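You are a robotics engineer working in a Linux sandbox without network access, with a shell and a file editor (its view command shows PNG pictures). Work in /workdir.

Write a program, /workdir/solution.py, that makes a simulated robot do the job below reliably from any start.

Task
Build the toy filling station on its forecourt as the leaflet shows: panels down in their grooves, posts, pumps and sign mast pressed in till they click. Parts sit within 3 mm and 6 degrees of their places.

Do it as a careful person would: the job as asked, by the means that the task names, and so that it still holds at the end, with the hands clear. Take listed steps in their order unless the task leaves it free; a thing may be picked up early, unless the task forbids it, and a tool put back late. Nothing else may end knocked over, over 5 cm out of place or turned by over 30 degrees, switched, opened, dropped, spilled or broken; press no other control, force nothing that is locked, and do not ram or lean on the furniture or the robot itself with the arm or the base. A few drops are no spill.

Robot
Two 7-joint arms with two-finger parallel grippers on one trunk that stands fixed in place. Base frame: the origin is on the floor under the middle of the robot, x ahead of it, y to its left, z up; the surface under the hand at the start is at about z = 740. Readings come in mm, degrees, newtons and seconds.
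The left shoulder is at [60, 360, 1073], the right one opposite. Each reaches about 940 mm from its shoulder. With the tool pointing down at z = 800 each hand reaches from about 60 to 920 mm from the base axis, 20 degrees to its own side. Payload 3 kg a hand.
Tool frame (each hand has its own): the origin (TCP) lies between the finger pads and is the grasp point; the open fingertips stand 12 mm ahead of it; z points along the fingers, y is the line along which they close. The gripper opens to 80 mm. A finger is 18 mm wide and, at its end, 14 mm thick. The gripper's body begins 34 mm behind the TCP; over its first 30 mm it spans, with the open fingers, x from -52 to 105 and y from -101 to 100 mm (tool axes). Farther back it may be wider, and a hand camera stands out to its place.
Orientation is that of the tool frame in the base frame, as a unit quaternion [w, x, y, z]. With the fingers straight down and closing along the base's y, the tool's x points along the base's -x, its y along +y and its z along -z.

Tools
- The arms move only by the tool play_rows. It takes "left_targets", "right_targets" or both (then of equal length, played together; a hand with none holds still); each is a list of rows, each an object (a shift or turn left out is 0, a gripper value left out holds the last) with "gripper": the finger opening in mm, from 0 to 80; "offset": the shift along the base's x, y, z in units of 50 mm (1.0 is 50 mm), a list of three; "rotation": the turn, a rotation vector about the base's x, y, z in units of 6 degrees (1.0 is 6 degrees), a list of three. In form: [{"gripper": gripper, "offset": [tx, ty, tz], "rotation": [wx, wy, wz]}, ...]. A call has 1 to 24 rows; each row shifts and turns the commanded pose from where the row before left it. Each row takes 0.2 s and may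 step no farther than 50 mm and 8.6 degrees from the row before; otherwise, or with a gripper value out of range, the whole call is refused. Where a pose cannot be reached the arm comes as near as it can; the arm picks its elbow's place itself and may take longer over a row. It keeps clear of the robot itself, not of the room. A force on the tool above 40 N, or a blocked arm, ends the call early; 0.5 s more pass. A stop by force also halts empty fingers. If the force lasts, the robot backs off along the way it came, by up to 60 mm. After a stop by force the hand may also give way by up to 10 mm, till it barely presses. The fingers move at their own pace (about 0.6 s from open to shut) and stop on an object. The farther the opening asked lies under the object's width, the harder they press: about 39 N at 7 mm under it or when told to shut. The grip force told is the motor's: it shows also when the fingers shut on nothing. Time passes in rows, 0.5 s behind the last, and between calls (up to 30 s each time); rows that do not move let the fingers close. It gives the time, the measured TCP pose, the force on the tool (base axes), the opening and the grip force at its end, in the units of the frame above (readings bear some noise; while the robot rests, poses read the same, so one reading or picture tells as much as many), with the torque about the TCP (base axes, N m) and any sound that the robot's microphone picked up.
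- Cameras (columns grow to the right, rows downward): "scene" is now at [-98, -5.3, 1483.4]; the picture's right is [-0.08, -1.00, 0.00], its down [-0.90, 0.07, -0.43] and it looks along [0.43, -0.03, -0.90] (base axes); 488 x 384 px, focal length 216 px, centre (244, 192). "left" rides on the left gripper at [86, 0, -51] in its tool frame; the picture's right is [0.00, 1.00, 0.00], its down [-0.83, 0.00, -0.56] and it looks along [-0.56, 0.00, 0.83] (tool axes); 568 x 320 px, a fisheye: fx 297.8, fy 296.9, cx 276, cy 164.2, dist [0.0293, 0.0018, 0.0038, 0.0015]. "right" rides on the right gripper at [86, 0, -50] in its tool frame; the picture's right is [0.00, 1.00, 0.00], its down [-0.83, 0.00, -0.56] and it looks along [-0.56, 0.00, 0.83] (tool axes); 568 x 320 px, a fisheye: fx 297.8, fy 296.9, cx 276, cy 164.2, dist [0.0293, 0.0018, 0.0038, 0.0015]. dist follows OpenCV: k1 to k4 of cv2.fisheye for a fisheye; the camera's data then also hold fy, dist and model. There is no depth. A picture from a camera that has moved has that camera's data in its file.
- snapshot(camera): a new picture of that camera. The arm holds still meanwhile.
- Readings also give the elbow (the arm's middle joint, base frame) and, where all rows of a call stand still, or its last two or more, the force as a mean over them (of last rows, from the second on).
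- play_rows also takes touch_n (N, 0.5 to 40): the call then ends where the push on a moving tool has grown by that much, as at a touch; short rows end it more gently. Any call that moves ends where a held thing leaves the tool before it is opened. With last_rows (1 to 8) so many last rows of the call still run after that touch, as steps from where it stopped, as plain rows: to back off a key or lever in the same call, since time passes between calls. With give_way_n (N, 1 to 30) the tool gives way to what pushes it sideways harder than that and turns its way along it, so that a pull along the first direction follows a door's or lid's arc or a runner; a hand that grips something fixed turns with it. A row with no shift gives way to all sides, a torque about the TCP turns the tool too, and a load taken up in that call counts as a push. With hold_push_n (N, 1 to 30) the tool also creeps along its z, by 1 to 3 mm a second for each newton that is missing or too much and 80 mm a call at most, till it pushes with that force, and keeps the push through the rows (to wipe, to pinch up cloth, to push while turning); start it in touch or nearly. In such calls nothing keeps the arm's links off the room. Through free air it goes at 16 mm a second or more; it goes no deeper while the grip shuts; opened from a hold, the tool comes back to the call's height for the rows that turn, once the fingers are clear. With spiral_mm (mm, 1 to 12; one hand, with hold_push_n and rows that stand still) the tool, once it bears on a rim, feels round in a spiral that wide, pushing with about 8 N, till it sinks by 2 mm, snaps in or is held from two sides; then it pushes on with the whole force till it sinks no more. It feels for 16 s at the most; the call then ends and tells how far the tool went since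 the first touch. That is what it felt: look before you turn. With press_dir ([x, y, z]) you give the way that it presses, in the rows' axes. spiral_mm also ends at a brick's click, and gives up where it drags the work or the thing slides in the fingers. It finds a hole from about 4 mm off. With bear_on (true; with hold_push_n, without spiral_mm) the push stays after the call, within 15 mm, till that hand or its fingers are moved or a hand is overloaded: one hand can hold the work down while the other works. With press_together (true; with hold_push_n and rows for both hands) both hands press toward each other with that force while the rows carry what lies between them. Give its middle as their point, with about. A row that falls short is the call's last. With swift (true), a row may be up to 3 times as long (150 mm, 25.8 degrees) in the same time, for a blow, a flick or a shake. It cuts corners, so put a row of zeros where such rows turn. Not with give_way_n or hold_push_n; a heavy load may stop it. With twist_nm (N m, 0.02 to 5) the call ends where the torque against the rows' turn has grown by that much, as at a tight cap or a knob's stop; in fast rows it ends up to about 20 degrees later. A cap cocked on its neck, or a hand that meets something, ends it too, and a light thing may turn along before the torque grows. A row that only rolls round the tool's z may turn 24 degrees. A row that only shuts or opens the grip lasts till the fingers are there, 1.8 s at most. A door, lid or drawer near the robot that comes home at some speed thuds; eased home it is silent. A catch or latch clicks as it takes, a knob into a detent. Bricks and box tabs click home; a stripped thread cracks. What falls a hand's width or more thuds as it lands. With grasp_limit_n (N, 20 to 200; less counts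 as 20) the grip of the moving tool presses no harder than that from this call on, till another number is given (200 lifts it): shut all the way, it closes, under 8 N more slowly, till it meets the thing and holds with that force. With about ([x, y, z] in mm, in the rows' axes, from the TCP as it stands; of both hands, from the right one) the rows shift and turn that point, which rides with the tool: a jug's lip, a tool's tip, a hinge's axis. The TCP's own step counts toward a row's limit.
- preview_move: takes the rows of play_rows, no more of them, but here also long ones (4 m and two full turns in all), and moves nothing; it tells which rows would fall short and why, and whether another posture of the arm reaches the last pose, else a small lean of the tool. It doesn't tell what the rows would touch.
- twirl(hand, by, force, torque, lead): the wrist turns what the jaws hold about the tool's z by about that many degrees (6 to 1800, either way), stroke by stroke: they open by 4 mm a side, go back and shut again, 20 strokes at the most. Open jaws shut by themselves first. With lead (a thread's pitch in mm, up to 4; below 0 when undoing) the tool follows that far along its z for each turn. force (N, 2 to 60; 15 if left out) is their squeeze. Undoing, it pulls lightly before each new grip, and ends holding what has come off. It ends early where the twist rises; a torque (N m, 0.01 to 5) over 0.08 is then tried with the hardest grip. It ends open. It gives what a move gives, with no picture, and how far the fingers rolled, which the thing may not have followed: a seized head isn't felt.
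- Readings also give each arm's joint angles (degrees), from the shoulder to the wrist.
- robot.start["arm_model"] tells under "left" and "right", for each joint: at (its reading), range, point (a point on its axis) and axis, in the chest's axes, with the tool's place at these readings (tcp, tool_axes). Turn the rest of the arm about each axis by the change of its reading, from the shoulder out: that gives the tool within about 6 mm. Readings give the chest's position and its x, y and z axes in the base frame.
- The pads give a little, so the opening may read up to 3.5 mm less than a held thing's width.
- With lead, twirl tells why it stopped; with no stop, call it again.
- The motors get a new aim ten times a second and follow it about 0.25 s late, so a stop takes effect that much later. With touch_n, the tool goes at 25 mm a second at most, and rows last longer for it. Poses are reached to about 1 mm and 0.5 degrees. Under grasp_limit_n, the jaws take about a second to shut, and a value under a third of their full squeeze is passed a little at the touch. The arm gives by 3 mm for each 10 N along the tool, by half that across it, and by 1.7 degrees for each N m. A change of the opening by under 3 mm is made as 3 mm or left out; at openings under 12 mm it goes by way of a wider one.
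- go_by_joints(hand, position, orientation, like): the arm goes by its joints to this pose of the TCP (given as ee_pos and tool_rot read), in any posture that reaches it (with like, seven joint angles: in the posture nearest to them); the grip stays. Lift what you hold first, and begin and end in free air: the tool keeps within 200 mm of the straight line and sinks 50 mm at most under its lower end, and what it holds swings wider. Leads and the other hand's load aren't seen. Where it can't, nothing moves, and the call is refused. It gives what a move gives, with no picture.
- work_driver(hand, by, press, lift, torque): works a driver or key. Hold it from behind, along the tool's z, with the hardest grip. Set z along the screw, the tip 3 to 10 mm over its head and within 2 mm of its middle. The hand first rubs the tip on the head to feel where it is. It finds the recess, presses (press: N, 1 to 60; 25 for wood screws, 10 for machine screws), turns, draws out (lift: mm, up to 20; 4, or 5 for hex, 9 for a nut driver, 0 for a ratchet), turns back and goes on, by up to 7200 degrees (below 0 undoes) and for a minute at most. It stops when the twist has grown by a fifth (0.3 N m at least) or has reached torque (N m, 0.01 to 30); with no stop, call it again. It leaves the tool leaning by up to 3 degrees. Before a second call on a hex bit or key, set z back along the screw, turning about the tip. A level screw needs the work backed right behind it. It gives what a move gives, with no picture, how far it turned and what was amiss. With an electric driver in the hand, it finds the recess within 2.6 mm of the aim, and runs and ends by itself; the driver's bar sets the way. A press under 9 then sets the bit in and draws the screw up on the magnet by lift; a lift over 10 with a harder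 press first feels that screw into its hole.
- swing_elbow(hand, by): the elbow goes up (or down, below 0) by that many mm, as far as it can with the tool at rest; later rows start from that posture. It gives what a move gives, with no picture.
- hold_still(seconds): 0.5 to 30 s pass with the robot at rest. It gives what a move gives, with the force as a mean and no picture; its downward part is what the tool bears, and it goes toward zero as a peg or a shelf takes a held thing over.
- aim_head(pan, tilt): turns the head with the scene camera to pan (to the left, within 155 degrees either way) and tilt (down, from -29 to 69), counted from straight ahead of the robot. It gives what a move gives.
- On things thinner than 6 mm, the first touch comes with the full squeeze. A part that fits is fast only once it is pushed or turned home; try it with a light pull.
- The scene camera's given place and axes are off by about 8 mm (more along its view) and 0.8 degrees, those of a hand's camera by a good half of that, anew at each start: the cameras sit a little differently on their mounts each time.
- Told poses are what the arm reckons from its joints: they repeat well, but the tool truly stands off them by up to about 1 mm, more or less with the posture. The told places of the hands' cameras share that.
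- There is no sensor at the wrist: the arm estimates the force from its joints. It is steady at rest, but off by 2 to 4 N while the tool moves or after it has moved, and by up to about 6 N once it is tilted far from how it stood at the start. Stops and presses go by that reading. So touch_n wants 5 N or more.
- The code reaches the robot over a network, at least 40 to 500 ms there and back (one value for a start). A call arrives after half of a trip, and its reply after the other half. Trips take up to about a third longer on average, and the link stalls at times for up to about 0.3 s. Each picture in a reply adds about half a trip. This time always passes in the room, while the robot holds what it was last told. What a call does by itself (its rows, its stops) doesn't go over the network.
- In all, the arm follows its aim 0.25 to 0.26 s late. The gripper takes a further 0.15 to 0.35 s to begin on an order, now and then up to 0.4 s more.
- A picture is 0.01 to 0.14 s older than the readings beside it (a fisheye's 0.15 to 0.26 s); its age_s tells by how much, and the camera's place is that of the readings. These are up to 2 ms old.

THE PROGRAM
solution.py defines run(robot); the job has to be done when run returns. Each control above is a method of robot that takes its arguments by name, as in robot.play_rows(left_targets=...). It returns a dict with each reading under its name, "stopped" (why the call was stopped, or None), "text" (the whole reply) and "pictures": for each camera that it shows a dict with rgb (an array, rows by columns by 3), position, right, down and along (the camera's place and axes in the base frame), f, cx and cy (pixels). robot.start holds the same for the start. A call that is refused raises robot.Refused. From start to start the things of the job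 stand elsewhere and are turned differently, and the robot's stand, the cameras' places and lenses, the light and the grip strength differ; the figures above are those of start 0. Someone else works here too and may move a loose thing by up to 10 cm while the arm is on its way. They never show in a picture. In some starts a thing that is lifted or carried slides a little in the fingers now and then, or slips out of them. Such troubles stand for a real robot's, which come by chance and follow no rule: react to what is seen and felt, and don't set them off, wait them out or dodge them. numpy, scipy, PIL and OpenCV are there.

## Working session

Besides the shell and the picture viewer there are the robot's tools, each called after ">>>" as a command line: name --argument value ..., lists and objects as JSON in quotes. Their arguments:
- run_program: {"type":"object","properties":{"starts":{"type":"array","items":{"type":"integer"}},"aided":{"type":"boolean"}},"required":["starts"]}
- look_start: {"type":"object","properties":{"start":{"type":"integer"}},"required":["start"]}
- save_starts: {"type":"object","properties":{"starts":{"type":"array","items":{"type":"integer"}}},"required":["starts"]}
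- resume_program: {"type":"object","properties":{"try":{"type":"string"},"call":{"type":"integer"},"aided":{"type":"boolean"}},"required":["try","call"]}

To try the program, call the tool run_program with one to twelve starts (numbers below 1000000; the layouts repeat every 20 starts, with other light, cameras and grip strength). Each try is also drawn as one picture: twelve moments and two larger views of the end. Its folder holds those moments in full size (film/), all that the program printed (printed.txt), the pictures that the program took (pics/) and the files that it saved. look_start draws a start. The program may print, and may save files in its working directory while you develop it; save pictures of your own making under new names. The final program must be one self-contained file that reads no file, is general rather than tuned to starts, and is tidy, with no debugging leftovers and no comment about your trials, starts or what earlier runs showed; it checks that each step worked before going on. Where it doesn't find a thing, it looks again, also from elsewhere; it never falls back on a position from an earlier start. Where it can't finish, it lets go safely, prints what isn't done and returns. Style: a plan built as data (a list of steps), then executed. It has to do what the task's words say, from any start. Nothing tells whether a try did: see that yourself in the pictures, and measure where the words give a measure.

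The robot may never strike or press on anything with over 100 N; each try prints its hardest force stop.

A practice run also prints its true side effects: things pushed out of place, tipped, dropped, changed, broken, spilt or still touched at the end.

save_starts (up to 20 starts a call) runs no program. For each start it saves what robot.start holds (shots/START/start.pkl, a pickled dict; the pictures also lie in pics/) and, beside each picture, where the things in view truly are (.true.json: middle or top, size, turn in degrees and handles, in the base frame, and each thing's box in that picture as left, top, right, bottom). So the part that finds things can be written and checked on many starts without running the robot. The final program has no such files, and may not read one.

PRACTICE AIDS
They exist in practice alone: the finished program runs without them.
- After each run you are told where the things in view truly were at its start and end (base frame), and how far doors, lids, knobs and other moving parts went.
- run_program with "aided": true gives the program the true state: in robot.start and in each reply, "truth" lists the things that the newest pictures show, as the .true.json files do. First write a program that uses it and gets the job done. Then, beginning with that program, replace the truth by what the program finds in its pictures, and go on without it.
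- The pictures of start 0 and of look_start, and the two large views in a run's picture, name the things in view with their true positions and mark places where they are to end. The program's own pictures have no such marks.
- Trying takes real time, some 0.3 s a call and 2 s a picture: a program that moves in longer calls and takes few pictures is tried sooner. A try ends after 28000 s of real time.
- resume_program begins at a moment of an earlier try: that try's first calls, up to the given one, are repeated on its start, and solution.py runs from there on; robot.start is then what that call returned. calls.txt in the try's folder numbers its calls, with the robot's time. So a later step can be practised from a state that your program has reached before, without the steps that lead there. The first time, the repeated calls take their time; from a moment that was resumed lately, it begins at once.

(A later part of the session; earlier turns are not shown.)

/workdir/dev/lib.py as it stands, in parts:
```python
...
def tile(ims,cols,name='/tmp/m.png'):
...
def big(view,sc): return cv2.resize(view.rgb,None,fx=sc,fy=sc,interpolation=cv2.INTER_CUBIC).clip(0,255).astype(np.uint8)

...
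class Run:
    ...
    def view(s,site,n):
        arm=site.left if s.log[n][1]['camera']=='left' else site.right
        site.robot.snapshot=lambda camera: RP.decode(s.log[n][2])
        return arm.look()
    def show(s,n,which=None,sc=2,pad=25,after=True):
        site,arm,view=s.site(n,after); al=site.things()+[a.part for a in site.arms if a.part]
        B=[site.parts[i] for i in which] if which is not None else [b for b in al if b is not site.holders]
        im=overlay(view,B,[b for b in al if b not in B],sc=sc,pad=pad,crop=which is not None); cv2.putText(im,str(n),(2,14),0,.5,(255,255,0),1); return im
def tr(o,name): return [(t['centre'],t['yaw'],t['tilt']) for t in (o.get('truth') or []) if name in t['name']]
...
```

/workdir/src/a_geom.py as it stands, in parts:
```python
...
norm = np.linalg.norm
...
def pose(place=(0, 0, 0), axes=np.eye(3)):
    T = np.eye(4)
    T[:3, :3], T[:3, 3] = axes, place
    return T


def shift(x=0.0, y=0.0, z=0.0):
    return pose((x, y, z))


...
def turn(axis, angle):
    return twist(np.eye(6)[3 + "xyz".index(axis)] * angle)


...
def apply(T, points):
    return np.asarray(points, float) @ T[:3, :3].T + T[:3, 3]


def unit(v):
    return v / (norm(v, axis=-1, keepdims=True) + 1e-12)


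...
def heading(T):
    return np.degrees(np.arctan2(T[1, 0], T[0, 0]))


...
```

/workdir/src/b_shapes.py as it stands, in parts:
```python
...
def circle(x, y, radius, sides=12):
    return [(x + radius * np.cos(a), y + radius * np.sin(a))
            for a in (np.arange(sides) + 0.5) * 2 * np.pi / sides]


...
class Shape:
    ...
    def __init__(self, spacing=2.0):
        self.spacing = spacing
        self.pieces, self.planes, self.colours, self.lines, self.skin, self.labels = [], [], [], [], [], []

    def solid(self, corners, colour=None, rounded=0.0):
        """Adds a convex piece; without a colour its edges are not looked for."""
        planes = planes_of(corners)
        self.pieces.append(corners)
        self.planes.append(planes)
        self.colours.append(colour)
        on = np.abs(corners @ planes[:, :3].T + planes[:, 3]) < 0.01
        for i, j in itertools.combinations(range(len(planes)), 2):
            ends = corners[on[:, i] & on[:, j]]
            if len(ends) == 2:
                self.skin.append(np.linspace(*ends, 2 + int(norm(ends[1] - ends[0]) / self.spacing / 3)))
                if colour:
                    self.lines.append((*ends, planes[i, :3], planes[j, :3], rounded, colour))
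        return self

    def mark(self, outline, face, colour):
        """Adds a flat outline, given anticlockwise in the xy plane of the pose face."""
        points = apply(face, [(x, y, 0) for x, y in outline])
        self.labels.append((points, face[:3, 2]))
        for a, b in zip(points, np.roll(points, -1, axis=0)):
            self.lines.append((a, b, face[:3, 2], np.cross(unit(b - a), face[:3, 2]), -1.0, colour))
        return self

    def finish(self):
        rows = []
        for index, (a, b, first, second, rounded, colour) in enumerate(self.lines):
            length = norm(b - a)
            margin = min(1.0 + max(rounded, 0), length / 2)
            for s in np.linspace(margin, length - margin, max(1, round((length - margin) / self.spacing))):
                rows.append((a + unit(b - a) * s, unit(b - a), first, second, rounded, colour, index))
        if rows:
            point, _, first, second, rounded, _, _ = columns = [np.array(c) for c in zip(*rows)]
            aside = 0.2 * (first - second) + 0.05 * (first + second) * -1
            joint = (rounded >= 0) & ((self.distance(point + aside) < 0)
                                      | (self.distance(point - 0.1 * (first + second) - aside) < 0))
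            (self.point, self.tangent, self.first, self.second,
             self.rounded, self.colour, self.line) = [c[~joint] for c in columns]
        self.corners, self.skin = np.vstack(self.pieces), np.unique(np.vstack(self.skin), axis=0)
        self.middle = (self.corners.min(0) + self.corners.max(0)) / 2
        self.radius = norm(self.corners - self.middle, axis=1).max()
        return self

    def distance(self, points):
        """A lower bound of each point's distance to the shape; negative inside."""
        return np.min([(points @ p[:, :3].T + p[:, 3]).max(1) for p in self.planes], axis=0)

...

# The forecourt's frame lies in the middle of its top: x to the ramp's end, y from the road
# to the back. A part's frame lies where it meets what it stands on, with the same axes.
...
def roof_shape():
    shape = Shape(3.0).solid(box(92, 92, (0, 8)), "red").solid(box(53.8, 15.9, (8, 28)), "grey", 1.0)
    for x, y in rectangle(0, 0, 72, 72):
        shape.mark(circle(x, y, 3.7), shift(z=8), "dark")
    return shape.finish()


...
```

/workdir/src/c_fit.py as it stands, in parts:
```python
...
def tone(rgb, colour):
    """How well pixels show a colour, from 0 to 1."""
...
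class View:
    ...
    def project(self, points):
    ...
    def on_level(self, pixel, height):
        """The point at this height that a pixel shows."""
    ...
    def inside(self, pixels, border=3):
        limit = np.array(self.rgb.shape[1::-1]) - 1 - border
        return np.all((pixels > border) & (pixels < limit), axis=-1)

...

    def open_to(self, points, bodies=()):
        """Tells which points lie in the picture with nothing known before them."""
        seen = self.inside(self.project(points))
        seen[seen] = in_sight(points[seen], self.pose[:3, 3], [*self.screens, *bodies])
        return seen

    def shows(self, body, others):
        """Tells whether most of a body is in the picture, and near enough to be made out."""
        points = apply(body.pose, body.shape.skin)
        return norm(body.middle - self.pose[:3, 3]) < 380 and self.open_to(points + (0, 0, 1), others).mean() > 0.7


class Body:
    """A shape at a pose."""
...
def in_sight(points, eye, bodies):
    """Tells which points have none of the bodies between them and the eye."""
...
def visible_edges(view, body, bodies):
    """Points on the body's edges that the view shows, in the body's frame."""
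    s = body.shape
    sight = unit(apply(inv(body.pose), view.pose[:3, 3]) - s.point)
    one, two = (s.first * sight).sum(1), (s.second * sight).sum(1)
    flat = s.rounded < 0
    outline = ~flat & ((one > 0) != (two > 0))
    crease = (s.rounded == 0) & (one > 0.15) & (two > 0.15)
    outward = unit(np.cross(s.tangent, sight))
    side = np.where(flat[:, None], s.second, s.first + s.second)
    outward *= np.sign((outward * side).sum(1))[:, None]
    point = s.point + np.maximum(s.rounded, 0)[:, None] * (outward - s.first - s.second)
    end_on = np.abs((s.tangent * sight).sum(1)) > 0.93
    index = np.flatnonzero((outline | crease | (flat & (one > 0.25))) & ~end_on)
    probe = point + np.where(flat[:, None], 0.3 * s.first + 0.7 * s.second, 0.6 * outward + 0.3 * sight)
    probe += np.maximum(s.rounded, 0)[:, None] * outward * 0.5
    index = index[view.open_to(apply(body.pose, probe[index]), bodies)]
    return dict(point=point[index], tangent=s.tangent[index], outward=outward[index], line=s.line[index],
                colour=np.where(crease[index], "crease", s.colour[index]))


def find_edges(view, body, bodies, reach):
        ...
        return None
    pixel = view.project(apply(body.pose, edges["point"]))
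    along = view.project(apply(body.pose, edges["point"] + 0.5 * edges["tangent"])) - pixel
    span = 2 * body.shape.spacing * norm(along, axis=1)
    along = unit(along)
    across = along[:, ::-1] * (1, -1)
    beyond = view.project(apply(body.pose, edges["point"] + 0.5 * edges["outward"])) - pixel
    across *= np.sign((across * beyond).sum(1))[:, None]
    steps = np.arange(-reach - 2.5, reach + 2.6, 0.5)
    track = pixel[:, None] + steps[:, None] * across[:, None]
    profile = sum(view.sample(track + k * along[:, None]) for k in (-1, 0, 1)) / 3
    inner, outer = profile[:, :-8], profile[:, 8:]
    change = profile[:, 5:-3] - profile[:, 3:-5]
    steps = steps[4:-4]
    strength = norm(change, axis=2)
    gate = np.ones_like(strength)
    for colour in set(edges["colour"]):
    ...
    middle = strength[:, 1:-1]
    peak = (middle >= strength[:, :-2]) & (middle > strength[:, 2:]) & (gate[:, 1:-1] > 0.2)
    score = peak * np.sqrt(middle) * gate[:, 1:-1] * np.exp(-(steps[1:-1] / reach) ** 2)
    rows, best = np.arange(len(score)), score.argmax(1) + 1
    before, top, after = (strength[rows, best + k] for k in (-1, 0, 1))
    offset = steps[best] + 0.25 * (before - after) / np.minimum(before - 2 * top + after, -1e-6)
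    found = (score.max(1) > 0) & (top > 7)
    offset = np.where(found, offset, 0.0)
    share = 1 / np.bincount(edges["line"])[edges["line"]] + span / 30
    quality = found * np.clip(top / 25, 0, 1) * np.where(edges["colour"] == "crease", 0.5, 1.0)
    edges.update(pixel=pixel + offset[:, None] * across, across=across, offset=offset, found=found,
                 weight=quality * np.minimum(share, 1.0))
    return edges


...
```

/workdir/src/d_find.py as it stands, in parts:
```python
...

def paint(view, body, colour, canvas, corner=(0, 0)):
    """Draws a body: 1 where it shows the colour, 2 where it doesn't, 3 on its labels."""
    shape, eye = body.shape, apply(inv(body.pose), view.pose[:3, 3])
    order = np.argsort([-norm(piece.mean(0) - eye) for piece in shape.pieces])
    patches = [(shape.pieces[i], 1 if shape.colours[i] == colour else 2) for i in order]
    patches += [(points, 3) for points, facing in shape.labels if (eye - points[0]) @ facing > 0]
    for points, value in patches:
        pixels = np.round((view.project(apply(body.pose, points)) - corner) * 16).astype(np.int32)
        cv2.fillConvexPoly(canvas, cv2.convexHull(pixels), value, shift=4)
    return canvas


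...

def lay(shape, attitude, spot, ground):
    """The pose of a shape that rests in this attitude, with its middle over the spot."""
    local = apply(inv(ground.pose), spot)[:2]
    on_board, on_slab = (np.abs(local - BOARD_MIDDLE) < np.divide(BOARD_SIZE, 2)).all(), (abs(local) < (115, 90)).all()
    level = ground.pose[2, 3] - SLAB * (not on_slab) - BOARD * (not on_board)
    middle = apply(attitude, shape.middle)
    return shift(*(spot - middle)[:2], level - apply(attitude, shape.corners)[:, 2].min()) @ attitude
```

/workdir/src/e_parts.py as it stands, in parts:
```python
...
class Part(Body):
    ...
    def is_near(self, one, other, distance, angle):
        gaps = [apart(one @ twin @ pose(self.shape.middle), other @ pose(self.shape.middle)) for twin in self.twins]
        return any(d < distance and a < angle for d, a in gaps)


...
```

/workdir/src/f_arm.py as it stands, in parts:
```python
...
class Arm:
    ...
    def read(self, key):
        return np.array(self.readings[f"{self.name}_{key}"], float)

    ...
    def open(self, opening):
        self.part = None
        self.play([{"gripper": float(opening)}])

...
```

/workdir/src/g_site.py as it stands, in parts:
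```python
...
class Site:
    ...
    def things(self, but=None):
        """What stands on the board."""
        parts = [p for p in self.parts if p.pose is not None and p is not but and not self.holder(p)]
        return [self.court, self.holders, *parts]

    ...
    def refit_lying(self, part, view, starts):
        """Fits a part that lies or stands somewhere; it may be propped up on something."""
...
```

```bash
cd /workdir && sed -n '/^def do_step/,/^def clear_away/p' src/i_job.py; cat dev/events.py dev/t_plan.py dev/replay.py; ls runs | tr '\n' ' '; ls shots | tr '\n' ' '
```

```text
def do_step(site, part):
    """Gets one part into its place, taking up the work again after a mishap."""
    setbacks = 0
    for _ in range(24):
        way = None
        try:
            if part.placed:
                secure(site, part.middle)
                return True
            site.search([part])
            if part.pose is None or len(part.failed) > 16:
                break
            way = route(site, part) if setbacks < 2 or not site.holder(part) else None
            if not way:
                lay_aside(site, part)
            elif not site.holder(part):
                take(site, part, way[0])
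            elif way[2] is not None:
                pass_on(site, part, *way)
            else:
                put(site, part, way[1])
            setbacks = 0
        except Trouble as trouble:
            print(f"{part.name}: {trouble}")
            setbacks += 1
            part.failed += way[:2] if way else []
    return False


def clear_away(site):
"""Slides, drops and moved things, from the logged truth."""
exec(open('/workdir/dev/lib.py').read())
KEY=dict(zip([p.name for p in leaflet()],['post']*4+['wall','window','door','roof','mast','red toy','green toy','ramp']))
def events(run):
    R=Run(run); names=list(KEY); held={}; seen={}; tools={}; ever=set()
    for i,(n,kw,o,st) in enumerate(R.log):
        for h in('left','right'):
            if h+'_ee_pos' in o: tools[h]=pose(o[h+'_ee_pos'],Rotation.from_quat(np.roll(o[h+'_tool_rot'],-1)).as_matrix())
        T=o.get('truth') or []; now=set()
        for h in('left','right'):
            k=st and st['arms'][h]['part']
            if k is None: held.pop(h,None); continue
            c=[t for t in T if KEY[names[k]] in t['name']]
            if not c: continue
            t=min(c,key=lambda t:norm(t['centre']-tools[h][:3,3])); now.add(t['name']); ever.add(t['name'])
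            q=apply(inv(tools[h]),t['centre'])
            if h in held and norm(q-held[h][0])>3: print(f"  {run} [{i}] {names[k]} in {h}: shifted {np.round(q-held[h][0],1)} tilt {held[h][1]['tilt']}->{t['tilt']} from {held[h][1]['centre']} to {t['centre']} gap {o.get(h+'_finger_gap')} {o.get('heard') or ''} {(o.get('stopped') or '')[:60]}")
            held[h]=(q,t)
        for t in T:
            if 'post' in t['name'] or not any(k in t['name'] for k in [*KEY.values(),'forecourt']): continue
            if t['name'] in seen and t['name'] not in now and not seen[t['name']][1] and norm(np.subtract(t['centre'],seen[t['name']][0]['centre']))>5:
                print(f"  {run} [{seen[t['name']][2]}-{i}] {t['name']} moved {seen[t['name']][0]['centre']} yaw {seen[t['name']][0].get('yaw')} -> {t['centre']} yaw {t.get('yaw')} tilt {t.get('tilt')}")
            seen[t['name']]=(t,t['name'] in now,i)
        for nm in list(seen):
            if any(st and st['arms'][h]['part'] is not None and KEY[names[st['arms'][h]['part']]] in nm for h in('left','right')): seen[nm]=(seen[nm][0],True,seen[nm][2])
for d in sorted(glob.glob(f'/workdir/runs/{sys.argv[1]}*')): events(os.path.basename(d))
exec(open('/workdir/dev/lib.py').read())
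import json,time,sys
def mksite(n):
    st=pickle.load(open(f'/workdir/shots/{n}/start.pkl','rb'))
    T={x['name']:x for x in json.load(open(f'/workdir/shots/{n}/pics/000_scene.true.json'))['things']}
    site=Site(Fake(st),leaflet()); b=T['filling station kit board']['centre']
    site.court.pose=shift(b[0]+15,b[1]+20,762)@turn('z',-90); site.settle_board(); site.robot.preview_move=lambda **k:{'text':''}
    for p,nm in zip(site.parts[7:],('red shop roof','yellow sign mast','red toy fuel pump','green toy fuel pump','black toy ramp')):
        t=T[nm]; att=turn('z',t['yaw'])
        if t['tilt']>45: att=turn('z',t['yaw']+180)@ON_BACK if t['foot_top_z'][1]<773 else turn('z',t['yaw']+180)@ON_SIDE
        p.pose=lay(p.shape,att,np.array(t['centre']),site.ground)
    return site
def hs(h): return f'{h.arm.name[0]} w{h.grip.width} at{np.round(h.grip.pose[:3,3])} lean{lean(h.tool):.0f} yaw{heading(h.tool@DOWN):.0f} c{h.cost:.1f}+{h.crowding:.1f}'
def watch(site,p,b):
    arm=b.arm; T=shift(z=p.lead+16)@b.tool
    arm.readings[arm.name+'_ee_pos']=T[:3,3]; arm.readings[arm.name+'_tool_rot']=np.roll(Rotation.from_matrix(T[:3,:3]).as_quat(),1); arm.readings[arm.name+'_finger_gap']=b.grip.width
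    arm.part,arm.grip=p,b.grip; p.pose=T@inv(b.grip.pose)
    try:
        r=vantage(site,arm,p.lead+16); w=site.other(arm); eye=(r@w.camera)[:3,3]
        return f'| yaw{heading(r@DOWN):.0f} lean{lean(r):.0f} d{norm(eye-p.middle):.0f} ax{abs(unit(eye-p.middle)@T[:3,1]):.1f} c{w.chain.solve([r])[1][0]:.1f}'
    except Trouble: return 'NO VANTAGE'
    finally: arm.part=None; arm.readings[arm.name+'_finger_gap']=80
if __name__=='__main__':
  for n in map(int,sys.argv[2:]):
    site=mksite(n); print('start',n,site.court.pose[:2,3])
    for i,p in enumerate(site.parts):
        t=time.time()
        if i>=int(sys.argv[1]):
          try:
            way=route(site,p)
            if not way:
                a,b=detour(site,p); print('  ',p.name,'DETOUR',hs(a),'->',hs(b),np.round(apply(inv(site.court.pose),b.tool[:3,3]))); p.pose=b.at; way=route(site,p)
            a,b,at=way; print(f' {p.name[:6]:6s}{time.time()-t:3.0f}s',hs(a),'->',hs(b),'' if at is None else 'meet %.1f'%(meeting(site,p,a,b)[0]),watch(site,p,b))
          except (Trouble,TypeError) as e: print(' ',p.name,'FAIL',e,round(time.time()-t,1))
        p.pose=site.court.pose@p.place; p.placed=True
"""Replays a run's own solution.py against its log; keeps views and bodies at each fit."""
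import pickle, glob, sys, copy, io, contextlib, numpy as np, cv2
def calls(run):
    d=glob.glob(f'/workdir/runs/{run}*')[0]; f=open(d+'/log.pkl','rb'); out=[]
    try:
        while True: out.append(pickle.load(f))
    except EOFError: pass
    return d,out
def decode(o):
    o=dict(o)
    if o.get('pictures'): o['pictures']={c:{**p,'rgb':cv2.imdecode(p['rgb'],1)} for c,p in o['pictures'].items()}
    return o
002_start1 003_start0 004_start0 005_start0 006_start0 007_start0 008_start0 009_start1 009_start6 009_start7 010_start4 011_start4 012_start4 013_start4 014_start20 014_start21 014_start22 014_start23 015_start24 015_start25 015_start26 015_start27 015_start28 015_start29 015_start30 015_start31 015_start32 015_start33 015_start34 015_start35 0 1 10 11 12 13 14 15 16 17 18 19 2 3 4 5 6 7 8 9 
```

```bash
cd /workdir && cat > /tmp/a.py <<'E'
exec(open('/workdir/dev/lib.py').read())
R=Run('015_start25')
a=R.show(101,[1,2],sc=3,pad=30,after=False)
R2=Run('015_start29')
ims=[a]
for n in (142,163,166):
    site,arm,v=R2.site(n,False); im=big(v,1)[::-1,::-1].copy(); cv2.putText(im,str(n),(2,14),0,.5,(255,255,0),1); ims.append(im)
tile(ims,2)
E
python /tmp/a.py; grep -n "" runs/015_start29/printed.txt | sed -n 1,60p | cut -c1-200
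```

```text
(809, 1205, 3)
1:   [24] calibrate left [ 3.68  5.06 -6.77 -0.6  -0.28  0.18] [504.59  90.   760.78  -0.03   0.11 -90.45]
2:   [41] calibrate right [ 1.06  2.99 -8.22 -0.01 -0.17 -0.67] [506.01  89.65 761.44  -0.25  -0.16 -89.4 ]
3:   [44] refit_lying roof 0.92 n=2 [ 458.97 -342.83  761.56] d=325
4:   [44] refit_lying sign mast 0.75 n=4 [ 574.2  -220.96  754.75] d=294
5:   [44] refit_lying red pump 0.51 n=2 [770.03 186.88 749.24] d=541
6:   [44] refit_lying green pump 0.53 n=6 [515.61 -99.97 757.32] d=304
7:   [44] refit_lying ramp 0.71 n=4 [ 497.05 -185.97  757.84] d=289
8:   [49] refit_lying red pump 0.33 n=6 [982.86  86.03 749.7 ] d=417
9:   [54] refit_lying green pump 0.77 n=6 [ 516.92 -100.8   757.42] d=230
10:   [57] refit_lying red pump 0.67 n=6 [320.94  10.17 749.5 ] d=367
11:post 1 100.9
12:   [57] route 1.3s l w16.0 at[ 0.  0. 59.] lean10 yaw1 c1.1+0.0 -> l w16.0 at[ 0.  0. 59.] lean10 yaw1 c0.3+0.0 
13:   [71] vantage yaw60 lean26 d288
14:   [76] refit_forecourt left 0.97 [-1.05 -1.08 -0.14  0.01 -0.02 -0.02]
15:   [76] held 0.84/119 0.81/144 moved [-0.19  0.29  0.11 -0.   -0.18 -0.  ] gap 15.6
16:    gate h=13.1 nose [-0.04  0.09] [-0.01 -0.22 -0.33] F [-1.3  0.8  0.8] gap 15.6 
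17:    enter h=4.0 nose [ 0.18 -0.3 ] [-0.01 -0.23 -0.44] F [-0.9  0.1  1.6] gap 15.6 
18:    down h=2.3 nose [ 0.37 -0.39] [-0.01 -0.22 -0.33] F [-0.8 -0.2  0.4] gap 15.6 
19:   [86] play_rows stopped=None heard=snap
20:    home h=0.5 nose [0.34 0.92] [ 0.34 -0.11 -0.45] F [-2.1 -0.1  3.6] gap 15.6 
21:   sits 0.74 [ 0.02  0.15  0.29  0.24 -0.08 -0.3 ]
22:post 2 146.6
23:   [93] route 0.9s l w16.0 at[ 0.  0. 59.] lean10 yaw-0 c1.4+0.0 -> l w16.0 at[ 0.  0. 59.] lean10 yaw-1 c0.3+0.0 
24:   [107] vantage yaw60 lean26 d288
25:   [112] held 0.80/111 0.81/140 moved [-0.57 -0.05  0.21  0.09 -0.24 -0.1 ] gap 15.6
26:    gate h=12.6 nose [-0.18 -0.2 ] [0.34 0.11 0.07] F [-0.2  0.6  0.1] gap 15.6 
27:    enter h=5.1 nose [-0.18  0.07] [0.23 0.11 0.07] F [-0.4  0.5  0.5] gap 15.6 
28:    down h=1.8 nose [0.02 0.21] [0.34 0.11 0.07] F [-0.9  0.8  2.8] gap 15.6 
29:   [121] play_rows stopped=None heard=snap
30:    home h=0.6 nose [0.27 0.55] [ 0.46 -0.11  0.21] F [-1.7  1.4  3. ] gap 15.6 
31:   sits 0.7 [ 0.08 -0.02 -0.7  -0.22 -0.01 -0.33]
32:post 3 192.5
33:   [128] route 1.2s l w16.0 at[ 0.  0. 59.] lean10 yaw-0 c1.4+0.0 -> l w16.0 at[ 0.  0. 59.] lean10 yaw-1 c0.3+0.0 
34:   [139] play_rows stopped=stopped in row 3 (left hand): the held thing left the tool; the commanded pose is now the measured one heard=None
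35:post 3: it slipped out of the fingers
36:   [147] refit_lying green pump 0.54 n=1 [ 515.07 -100.43  757.48] d=305
37:   [153] refit_lying red pump 0.24 n=1 [316.85  11.29 749.62] d=301
38:   [153] refit_lying post 3 0.19 n=5 [578.17 507.79 747.35] d=586
39:   [153] refit_lying red pump 0.80 n=3 [324.94   4.63 762.18] d=289
40:   [158] refit_lying blue window 0.46 n=1 [499.61 400.33 781.26] d=268
41:   [158] refit_lying post 3 0.33 n=4 [307.89  67.58 747.45] d=439
42:   [163] refit_lying post 3 0.55 n=4 [386.72 384.89 755.44] d=419
43:   [171] refit_lying post 3 0.51 n=2 [576.06 -67.4  754.91] d=564
44:   [176] refit_lying post 3 0.00 n=1 [ 716.68 -370.24  747.46] d=415
45:   [181] refit_lying red door 0.53 n=1 [499.75 300.52 782.27] d=352
46:   [181] refit_lying post 3 0.45 n=3 [384.73 382.39 755.41] d=335
47:Not done: post 3, post 4, yellow wall, blue window, red door, roof, sign mast, red pump, green pump, ramp
48:calls 211 cpu 40 wall 362
```

View /tmp/m.png

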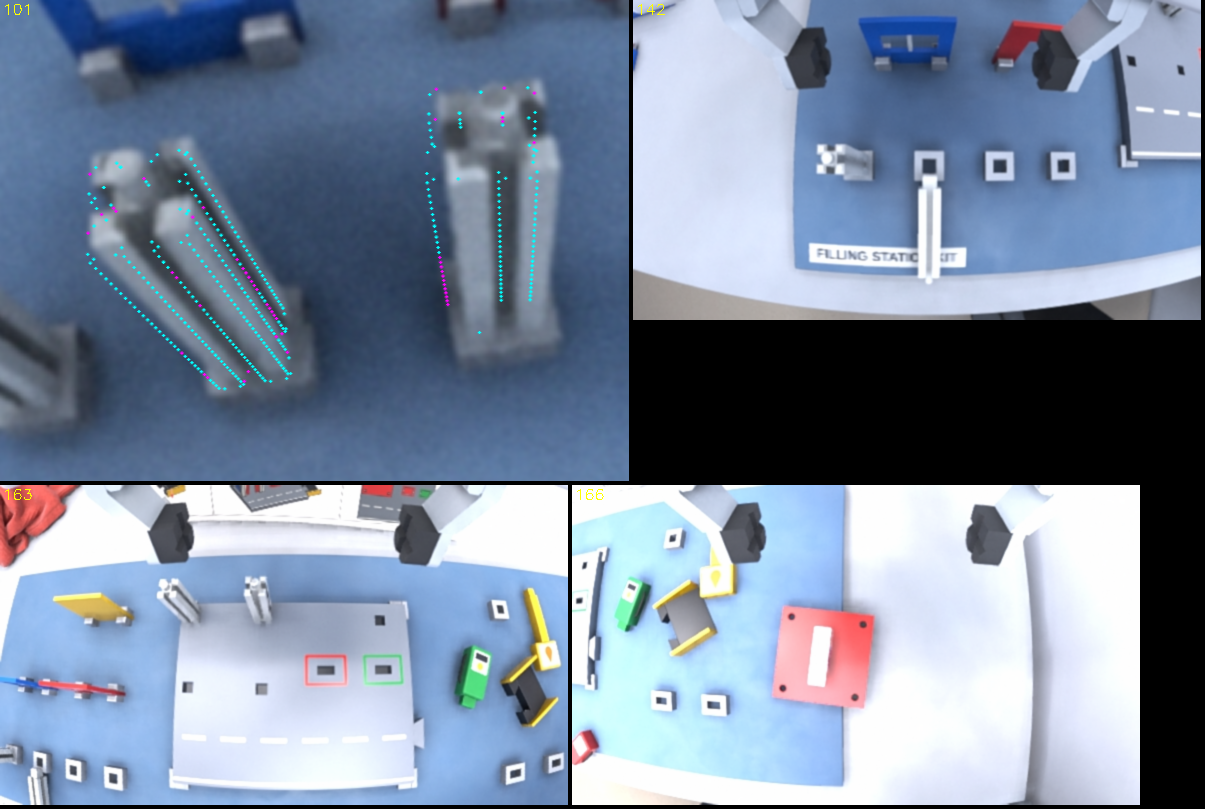

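```bash
cd /workdir && cp -r src src_015 && python - <<'E'
import re
p='src/b_shapes.py'; s=open(p).read()
s=s.replace("""first, second, rounded, colour, index))""","""first, second, rounded, colour,
                             index + 1 if length > 3 else 0))""")
s=s.replace("""shape.mark(circle(x, y, 3.7), shift(z=8), "dark")""","""shape.mark(circle(x, y, 3.7), shift(z=8), "grey")""")
s=s.replace("""        self.pieces, self.planes, self.colours, self.lines, self.skin, self.labels = [], [], [], [], [], []
""","""        self.pieces, self.planes, self.lines, self.skin = [], [], [], []
""")
s=s.replace("        self.colours.append(colour)\n","").replace("        self.labels.append((points, face[:3, 2]))\n","")
open(p,'w').write(s)

p='src/c_fit.py'; s=open(p).read()
old=s[s.index("    return dict(point=point[index], tangent"):s.index("    steps = np.arange(-reach - 2.5")]
new='''    pixel, along, beyond = (view.project(apply(body.pose, (point + 0.5 * way)[index]))
                            for way in (0, s.tangent, outward))
    across = unit(along - pixel)[:, ::-1] * (1, -1)
    across *= np.sign((across * (beyond - pixel)).sum(1))[:, None]
    return dict(point=point[index], pixel=pixel, across=across, line=s.line[index],
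                span=2 * s.spacing * norm(along - pixel, axis=1),
                colour=np.where(crease[index], "crease", s.colour[index]))


def find_edges(view, body, bodies, reach):
    """Looks for each visible edge point within reach pixels, across the edge."""
    edges = visible_edges(view, body, bodies)
    pixel, across = edges["pixel"], edges["across"]
    if not len(pixel):
        return None
    along = across[:, ::-1] * (1, -1)
'''
s=s.replace(old,new).replace('+ span / 30','+ edges["span"] / 30').replace("pixel=pixel + offset[:, None] * across, across=across, offset","pixel=pixel + offset[:, None] * across, offset")
open(p,'w').write(s)

p='src/d_find.py'; s=open(p).read()
old=s[s.index("def paint("):s.index("def lay(")]
new='''class Finder:
    """Finds where in a picture a part's edges could lie, leaving out the parts that are known."""

    REACH, BORDER = 28, 30

    def __init__(self, view, part, known, ground):
        self.view, self.part, self.ground = view, part, ground
        self.grey = part.colour == "grey"
        free = np.ones(view.rgb.shape[:2], np.float32)
        for body in known:
            if view.inside(view.project(body.middle), -60):
                for piece in body.shape.pieces:
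                    corners = view.project(apply(body.pose, piece)).round().astype(np.int32)
                    cv2.fillConvexPoly(free, cv2.convexHull(corners), 0)
        free = cv2.erode(free, np.ones((5, 5)))
        image = view.rgb / 12 if self.grey else 5 * tone(view.rgb, part.colour)[..., None]
        down, right = np.gradient(image, axis=(0, 1))
        maps = []
        for angle in np.arange(16) * np.pi / 8:
            across, along = np.cos(angle) * right + np.sin(angle) * down, np.cos(angle) * down - np.sin(angle) * right
            fall = norm(across, axis=2) if self.grey else -across[..., 0]
            clear = (np.clip(fall - norm(along, axis=2), 0, 1) * free).astype(np.float32)
            clear = cv2.GaussianBlur(cv2.dilate(clear, np.ones((3, 3))), (0, 0), 1.0)
            maps.append(np.pad(clear - 0.5 * cv2.blur(clear, (21, 21)), self.REACH))
        self.windows = np.lib.stride_tricks.sliding_window_view(np.array(maps), (2 * self.REACH + 1,) * 2, (1, 2))

    def spots(self):
        """Places all over the picture, as far as they are near and show edges of the part's colour."""
        height, width = self.view.rgb.shape[:2]
        step = 2 * self.REACH
        for row, column in itertools.product(range(self.REACH, height, step), range(self.REACH, width, step)):
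            spot = self.view.on_level(np.array([column, row]), self.ground.pose[2, 3])
            if norm(spot - self.view.pose[:3, 3]) < 450:
                yield spot

    def scan(self, at, reach=REACH):
        """Shifts a pose sideways to where it matches best, by reach pixels at most. Gives the score too."""
        guess = Body(self.part.shape, at)
        edges = visible_edges(self.view, guess, [guess])
        used = np.flatnonzero(self.grey | (edges["colour"] == self.part.colour))
        column, row = edges["pixel"][used].round().astype(int).T
        facing = np.round(np.arctan2(*edges["across"][used].T[::-1]) * 8 / np.pi).astype(int) % 16
        weight = np.bincount(edges["line"])[edges["line"][used]] ** -0.5
        middle = slice(self.REACH - reach, self.REACH + reach + 1)
        scores = np.tensordot(weight, self.windows[facing, row, column, middle, middle], 1) / (weight.sum() + 3)
        best = np.array(np.unravel_index(scores.argmax(), scores.shape))[::-1] - reach
        there = self.view.on_level(self.view.project(guess.middle) + best, guess.middle[2])
        return scores.max(), shift(*(there - guess.middle)) @ at

    def sightings(self, spots, attitudes, most):
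        """The likeliest poses of the part near the spots, in these attitudes and any heading."""
        found = [self.scan(lay(self.part.shape, turn("z", yaw) @ attitude, spot, self.ground))
                 for spot in spots for attitude in attitudes for yaw in range(0, 360, 8)]
        best = []
        for score, at in sorted(found, key=lambda f: -f[0]):
            if len(best) == most or score < 0.15:
                break
            if not any(self.part.is_near(at, other, 10, 15) for _, other in best):
                best.append((score, at))
        return best


'''
s=s.replace(old,new)
open(p,'w').write(s)
E
cat > /tmp/a.py <<'E'
exec(open('/workdir/dev/lib.py').read())
import time
R=Run('015_start29')
for n in (142,147,153,158,163,181):
    site,arm,v=R.site(n,False); p=site.parts[2]; p.pose=None
    t=time.time()
    F=Finder(v,p,site.things()[2:],site.ground); sp=list(F.spots())
    S=F.sightings(sp,p.rests,6)
    print(n,len(sp),round(time.time()-t,1),tr(R.log[n][2],'post'))
    for sc,at in S:
        m=apply(at,p.shape.middle); sh=site.refit_lying(p,v,[at])
        print('   ',round(sc,2),m.round(),round(sh,2),p.middle.round(1),p.pose[:3,2].round(2))
E
python /tmp/a.py
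```

```text
142 60 18.0 [([581.0, 192.0, 796.0], -91.0, 0), ([581.0, 120.0, 796.0], -90.0, 0), ([360.0, 385.0, 760.0], -90.0, 96), ([410.0, 440.0, 792.0], -90.0, 0)]
    0.58 [358. 385. 755.] 0.74 [358.2 385.1 755.5] [-1.    0.01  0.  ]
    0.48 [336. 434. 755.] 0.43 [336.3 436.1 755.6] [-0.1  -0.99 -0.  ]
    0.48 [357. 385. 755.] 0.57 [356.3 385.1 755.3] [ 1.   -0.01 -0.  ]
    0.48 [338. 436. 755.] 0.57 [337.2 437.4 753.7] [0.06 0.99 0.16]
    0.47 [535. 515. 747.] 0.4 [537.7 516.2 747.5] [-0.39 -0.92  0.  ]
    0.46 [533. 225. 769.] 0.39 [538.3 227.9 769.5] [-0.93  0.36 -0.  ]
147 54 21.9 [([581.0, 192.0, 796.0], -91.0, 0), ([581.0, 120.0, 796.0], -90.0, 0), ([360.0, 385.0, 760.0], -90.0, 96), ([410.0, 440.0, 792.0], -90.0, 0)]
    0.57 [ 756. -410.  747.] 0.0 [ 755.5 -410.   747.5] [-0.07 -1.    0.  ]
    0.56 [706. -46. 747.] 0.24 [706.7 -43.5 747.5] [-0.29  0.96  0.  ]
    0.55 [ 782. -455.  747.] 0.0 [ 781.7 -455.1  747.5] [ 0.87 -0.5   0.  ]
    0.55 [ 745. -406.  747.] 0.0 [ 745.5 -406.4  747.5] [ 0.07 -1.    0.  ]
    0.53 [724. -40. 747.] 0.24 [722.7 -38.7 747.5] [-0.22  0.98  0.  ]
    0.53 [ 697. -336.  747.] 0.07 [ 696.6 -334.3  747.5] [-1.    0.08 -0.  ]
153 55 17.2 [([581.0, 192.0, 796.0], -91.0, 0), ([581.0, 120.0, 796.0], -90.0, 0), ([360.0, 385.0, 760.0], -90.0, 96), ([410.0, 440.0, 792.0], -90.0, 0)]
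    0.58 [ 565. -143.  755.] 0.0 [ 565.2 -143.3  755.5] [-0.07 -1.    0.  ]
    0.54 [515. 219. 755.] 0.35 [511.6 224.7 755.5] [-0.03  1.    0.  ]
    0.53 [ 590. -187.  755.] 0.0 [ 590.4 -186.6  755.5] [ 0.87 -0.5   0.  ]
    0.53 [529. 265. 755.] 0.47 [529.6 265.5 755.5] [ 0.93 -0.37  0.  ]
    0.52 [515. 222. 755.] 0.35 [510.9 217.6 755.4] [-0.21  0.98 -0.  ]
    0.52 [357. 389. 755.] 0.66 [355.9 389.3 755.7] [-0.99 -0.12 -0.  ]
158 55 13.9 [([581.0, 192.0, 796.0], -91.0, 0), ([581.0, 120.0, 796.0], -90.0, 0), ([360.0, 385.0, 760.0], -90.0, 96), ([410.0, 440.0, 792.0], -90.0, 0)]
    0.65 [628. 207. 747.] 0.24 [629.7 202.7 747.5] [ 0.94 -0.34 -0.  ]
    0.63 [627. 206. 747.] 0.29 [627.6 204.8 747.5] [-0.94  0.35 -0.  ]
    0.58 [693. 119. 747.] 0.0 [693.1 119.4 747.5] [-0.34 -0.94  0.  ]
    0.54 [698. 597. 747.] 0.4 [699.1 599.5 747.5] [0.39 0.92 0.  ]
    0.51 [355. 389. 755.] 0.72 [355.8 386.7 755.5] [-1.   -0.01  0.  ]
    0.51 [718.  76. 747.] 0.0 [717.9  76.2 747.5] [-0.95  0.31  0.  ]
163 54 15.9 [([581.0, 192.0, 796.0], -91.0, 0), ([581.0, 120.0, 796.0], -90.0, 0), ([360.0, 385.0, 760.0], -90.0, 96), ([410.0, 440.0, 792.0], -90.0, 0)]
    0.52 [749. -85. 747.] 0.45 [747.9 -81.1 745.6] [ 1.   -0.09 -0.04]
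    0.5 [720. -91. 747.] 0.0 [719.5 -91.4 747.5] [-1.    0.03  0.  ]
    0.5 [722. -95. 747.] 0.0 [721.6 -94.8 747.5] [0.98 0.17 0.  ]
    0.5 [715. -55. 747.] 0.2 [713.4 -54.2 747.4] [-1.   -0.04 -0.  ]
    0.5 [714. -53. 747.] 0.24 [716.9 -53.1 747.5] [ 1.   -0.01  0.  ]
    0.49 [723. 266. 747.] 0.0 [722.  268.3 747.5] [-0.34  0.94  0.  ]
181 55 18.0 [([581.0, 192.0, 796.0], -91.0, 0), ([581.0, 120.0, 796.0], -90.0, 0), ([360.0, 385.0, 760.0], -90.0, 96), ([410.0, 440.0, 792.0], -90.0, 0)]
    0.64 [619. 398. 755.] 0.23 [619.3 396.2 755.5] [ 0.95 -0.32  0.  ]
    0.63 [618. 399. 755.] 0.27 [613.6 397.5 755.1] [-0.93  0.37  0.04]
    0.59 [618. 397. 755.] 0.0 [613.8 392.  753.5] [ 0.97 -0.17 -0.15]
    0.58 [685. 308. 747.] 0.0 [684.6 308.1 747.5] [-0.34 -0.94  0.  ]
    0.55 [618. 396. 755.] 0.14 [612.5 394.8 755.4] [-1.    0.05  0.  ]
    0.53 [704. 787. 747.] 0.0 [704.2 786.7 747.5] [-0.69 -0.72  0.  ]
```

```bash
cd /workdir && python - <<'E'
p='src/b_shapes.py'; s=open(p).read()
old=s[s.index("    def distance(self, points):"):s.index("# The forecourt's frame lies")]
new='''    def heights(self, points):
        """How far the points lie outside each face, by piece, face and point."""
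        return self.faces[..., :3] @ np.transpose(points) + self.faces[..., 3:]

    def distance(self, points):
        """A lower bound of each point's distance to the shape; negative inside."""
        return self.heights(points).max(1).min(0)

    def hides(self, points, eye):
        """Tells which points have the shape between them and the eye."""
        start, end = self.heights(points), self.heights([eye])
        cross = start / (start - end + 1e-9)
        enter = np.where(start > 0, np.where(end > 0, 2.0, cross), 0.0).max(1)
        leave = np.where((start <= 0) & (end > 0), cross, 1.0).min(1)
        return (enter < leave).any(0)


'''
s=s.replace(old,new)
s=s.replace("""    def finish(self):
        rows = []
""","""    def finish(self):
        self.faces = np.array([np.resize(p, (max(map(len, self.planes)), 4)) for p in self.planes])
        rows = []
""")
open(p,'w').write(s)

p='src/c_fit.py'; s=open(p).read()
s=s.replace("""    def open_to(self, points, bodies=()):
        \"\"\"Tells which points lie in the picture with nothing known before them.\"\"\"
        seen = self.inside(self.project(points))
        seen[seen] = in_sight(points[seen], self.pose[:3, 3], [*self.screens, *bodies])
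""","""    def open_to(self, points, bodies):
        \"\"\"Tells which points lie in the picture with none of the bodies before them.\"\"\"
        seen = self.inside(self.project(points))
        seen[seen] = in_sight(points[seen], self.pose[:3, 3], bodies)
""")
s=s.replace("""        return norm(body.middle - self.pose[:3, 3]) < 380 and self.open_to(points + (0, 0, 1), others).mean() > 0.7
""","""        seen = self.open_to(points + (0, 0, 1), [*self.screens, *others])
        return norm(body.middle - self.pose[:3, 3]) < 380 and seen.mean() > 0.7
""")
s=s.replace("    edges = visible_edges(view, body, bodies)\n    pixel, across","    edges = visible_edges(view, body, [*view.screens, *bodies])\n    pixel, across")
open(p,'w').write(s)

p='src/d_find.py'; s=open(p).read()
old=s[s.index("class Finder"):s.index("def lay(")]
new='''class Finder:
    """Finds where in a picture a part's edges could lie, leaving out what is known."""

    REACH = 28

    def __init__(self, view, part, known, ground):
        self.view, self.part, self.ground = view, part, ground
        self.grey = part.colour == "grey"
        free = np.ones(view.rgb.shape[:2], np.float32)
        for body in [*known, *view.screens]:
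            if view.inside(view.project(body.middle), -60):
                for piece in body.shape.pieces:
                    corners = view.project(apply(body.pose, piece)).round().astype(np.int32)
                    cv2.fillConvexPoly(free, cv2.convexHull(corners), 0)
        free = cv2.erode(free, np.ones((7, 7)))
        image = view.rgb / 12 if self.grey else 5 * tone(view.rgb, part.colour)[..., None]
        down, right = np.gradient(image, axis=(0, 1))
        maps = []
        for angle in np.arange(16) * np.pi / 8:
            across, along = np.cos(angle) * right + np.sin(angle) * down, np.cos(angle) * down - np.sin(angle) * right
            fall = norm(across, axis=2) if self.grey else -across[..., 0]
            clear = (np.clip(fall - norm(along, axis=2), 0, 1) * free).astype(np.float32)
            clear = cv2.GaussianBlur(cv2.dilate(clear, np.ones((3, 3))), (0, 0), 1.0)
            maps.append(np.pad(clear - 0.5 * cv2.blur(clear, (21, 21)), self.REACH))
        maps = np.array(maps)
        self.windows = np.lib.stride_tricks.sliding_window_view(maps, (2 * self.REACH + 1,) * 2, (1, 2))
        self.busy = (maps.max(0) > 0.4)[self.REACH:, self.REACH:]

    def spots(self):
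        """Places all over the picture, as far as they are near and show edges of the part's colour."""
        height, width = self.view.rgb.shape[:2]
        step = 2 * self.REACH
        for top, left in itertools.product(range(0, height - 10, step), range(0, width - 10, step)):
            spot = self.view.on_level(np.add((left, top), self.REACH), self.ground.pose[2, 3])
            near = self.busy[max(top - 20, 0):top + step + 20, max(left - 20, 0):left + step + 20]
            if norm(spot - self.view.pose[:3, 3]) < 450 and near.sum() > 150:
                yield spot

    def scan(self, at, reach=REACH):
        """Shifts a pose sideways to where it matches best, by reach pixels at most. Gives the score too."""
        guess = Body(self.part.shape, at)
        edges = visible_edges(self.view, guess, [guess])
        used = np.flatnonzero(self.grey | (edges["colour"] == self.part.colour))[::2]
        column, row = edges["pixel"][used].round().astype(int).T
        facing = np.round(np.arctan2(*edges["across"][used].T[::-1]) * 8 / np.pi).astype(int) % 16
        weight = np.bincount(edges["line"])[edges["line"][used]].astype(np.float32) ** -0.5
        middle = slice(self.REACH - reach, self.REACH + reach + 1, 2)
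        scores = np.einsum("n,nij->ji", weight, self.windows[facing, row, column, middle, middle]) / (weight.sum() + 2)
        best = 2 * np.array(np.unravel_index(scores.argmax(), scores.shape)) - reach
        there = self.view.on_level(self.view.project(guess.middle) + best, guess.middle[2])
        return scores.max(), shift(*(there - guess.middle)) @ at

    def sightings(self, spots, attitudes, most):
        """The likeliest poses of the part near the spots, in these attitudes and any heading."""
        found = [self.scan(lay(self.part.shape, turn("z", yaw) @ attitude, spot, self.ground))
                 for spot in spots for attitude in attitudes for yaw in range(0, 360, 8)]
        best = []
        for score, at in sorted(found, key=lambda f: -f[0]):
            if len(best) == most or score < 0.15:
                break
            if not any(self.part.is_near(at, other, 10, 15) for _, other in best):
                best.append((score, at))
        return best


'''
s=s.replace(old,new)
open(p,'w').write(s)
E
cat > /tmp/a.py <<'E'
exec(open('/workdir/dev/lib.py').read())
import time
R=Run('015_start29')
for n in (142,153,158,163,181):
    site,arm,v=R.site(n,False); p=site.parts[2]; p.pose=None
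    t=time.time()
    F=Finder(v,p,site.things()[2:],site.ground); sp=list(F.spots())
    S=F.sightings(sp,p.rests,6)
    print(n,len(sp),round(time.time()-t,1))
    for sc,at in S:
        m=apply(at,p.shape.middle); sh=site.refit_lying(p,v,[at])
        print('   ',round(sc,2),m.round(),round(sh,2),p.middle.round(1),p.pose[:3,2].round(2))
E
python /tmp/a.py
```

```text
142 44 4.0
    0.56 [358. 385. 755.] 0.74 [358.2 385.1 755.5] [-1.    0.01  0.  ]
    0.49 [338. 435. 755.] 0.6 [335.8 434.9 748.7] [-0.01 -1.    0.02]
    0.49 [358. 385. 755.] 0.57 [356.3 385.1 755.3] [ 1.   -0.01 -0.  ]
    0.45 [334. 438. 755.] 0.43 [334.3 437.  757. ] [0.18 0.97 0.13]
    0.44 [420. 188. 769.] 0.29 [419.9 180.4 769.6] [ 0.07 -0.96  0.26]
    0.43 [338. 411. 755.] 0.59 [337.1 409.9 754.1] [-0.    1.   -0.04]
153 53 4.9
    0.51 [357. 391. 755.] 0.67 [356.  389.3 755.7] [-0.99 -0.12 -0.  ]
    0.49 [357. 387. 755.] 0.49 [355.9 388.  755.5] [0.97 0.25 0.  ]
    0.48 [360. 396. 755.] 0.65 [359.9 398.2 754. ] [-0.95  0.24 -0.17]
    0.47 [357. 391. 755.] 0.51 [357.5 391.1 755.4] [ 1.   -0.03  0.  ]
    0.47 [360. 383. 755.] 0.51 [360.6 383.1 755.5] [0.73 0.69 0.  ]
    0.46 [372. 377. 755.] 0.56 [371.6 377.6 755.5] [-0.91 -0.41 -0.  ]
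158 48 4.5
    0.51 [356. 383. 755.] 0.72 [355.8 386.7 755.5] [-1.   -0.01  0.  ]
    0.48 [355. 394. 755.] 0.48 [354.6 392.9 755.5] [-0.99  0.15 -0.  ]
    0.47 [362. 385. 755.] 0.67 [363.9 386.7 755.5] [ 1.  0. -0.]
    0.45 [364. 391. 755.] 0.44 [366.3 391.2 755.5] [ 0.97 -0.25 -0.  ]
    0.4 [516.  32. 769.] 0.4 [517.4  34.7 769.4] [-0.06 -1.    0.  ]
    0.4 [363. 381. 755.] 0.41 [362.8 382.1 755.5] [0.95 0.31 0.  ]
163 53 4.8
    0.47 [386. 383. 755.] 0.54 [385.2 384.2 755.5] [ 1.  -0.1 -0. ]
    0.46 [385. 387. 755.] 0.53 [386.9 385.  755.4] [-0.99  0.15  0.  ]
    0.44 [385. 376. 755.] 0.56 [384.6 377.5 755.5] [ 1.    0.08 -0.  ]
    0.43 [744. 107. 747.] 0.44 [742.  109.3 747.4] [-0.15  0.99  0.  ]
    0.42 [744. 115. 747.] 0.42 [741.7 116.7 747.6] [-0.02 -1.   -0.  ]
    0.42 [383. 383. 755.] 0.57 [386.2 383.3 755.4] [-1.   -0.09 -0.  ]
181 43 3.8
    0.51 [358. 389. 755.] 0.38 [359.6 388.  755.5] [-0.98  0.19 -0.  ]
    0.49 [354. 382. 755.] 0.53 [353.6 382.4 755.3] [ 1.   -0.09  0.  ]
    0.49 [354. 377. 755.] 0.53 [356.2 377.9 753.6] [-0.98 -0.14 -0.13]
    0.46 [335. 454. 755.] 0.48 [334.9 455.  755.6] [-0.02 -1.    0.  ]
    0.45 [363. 378. 755.] 0.52 [363.1 377.6 753.5] [0.97 0.22 0.08]
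    0.44 [336. 437. 755.] 0.46 [335.  435.8 755.5] [-0.05  1.    0.  ]
```

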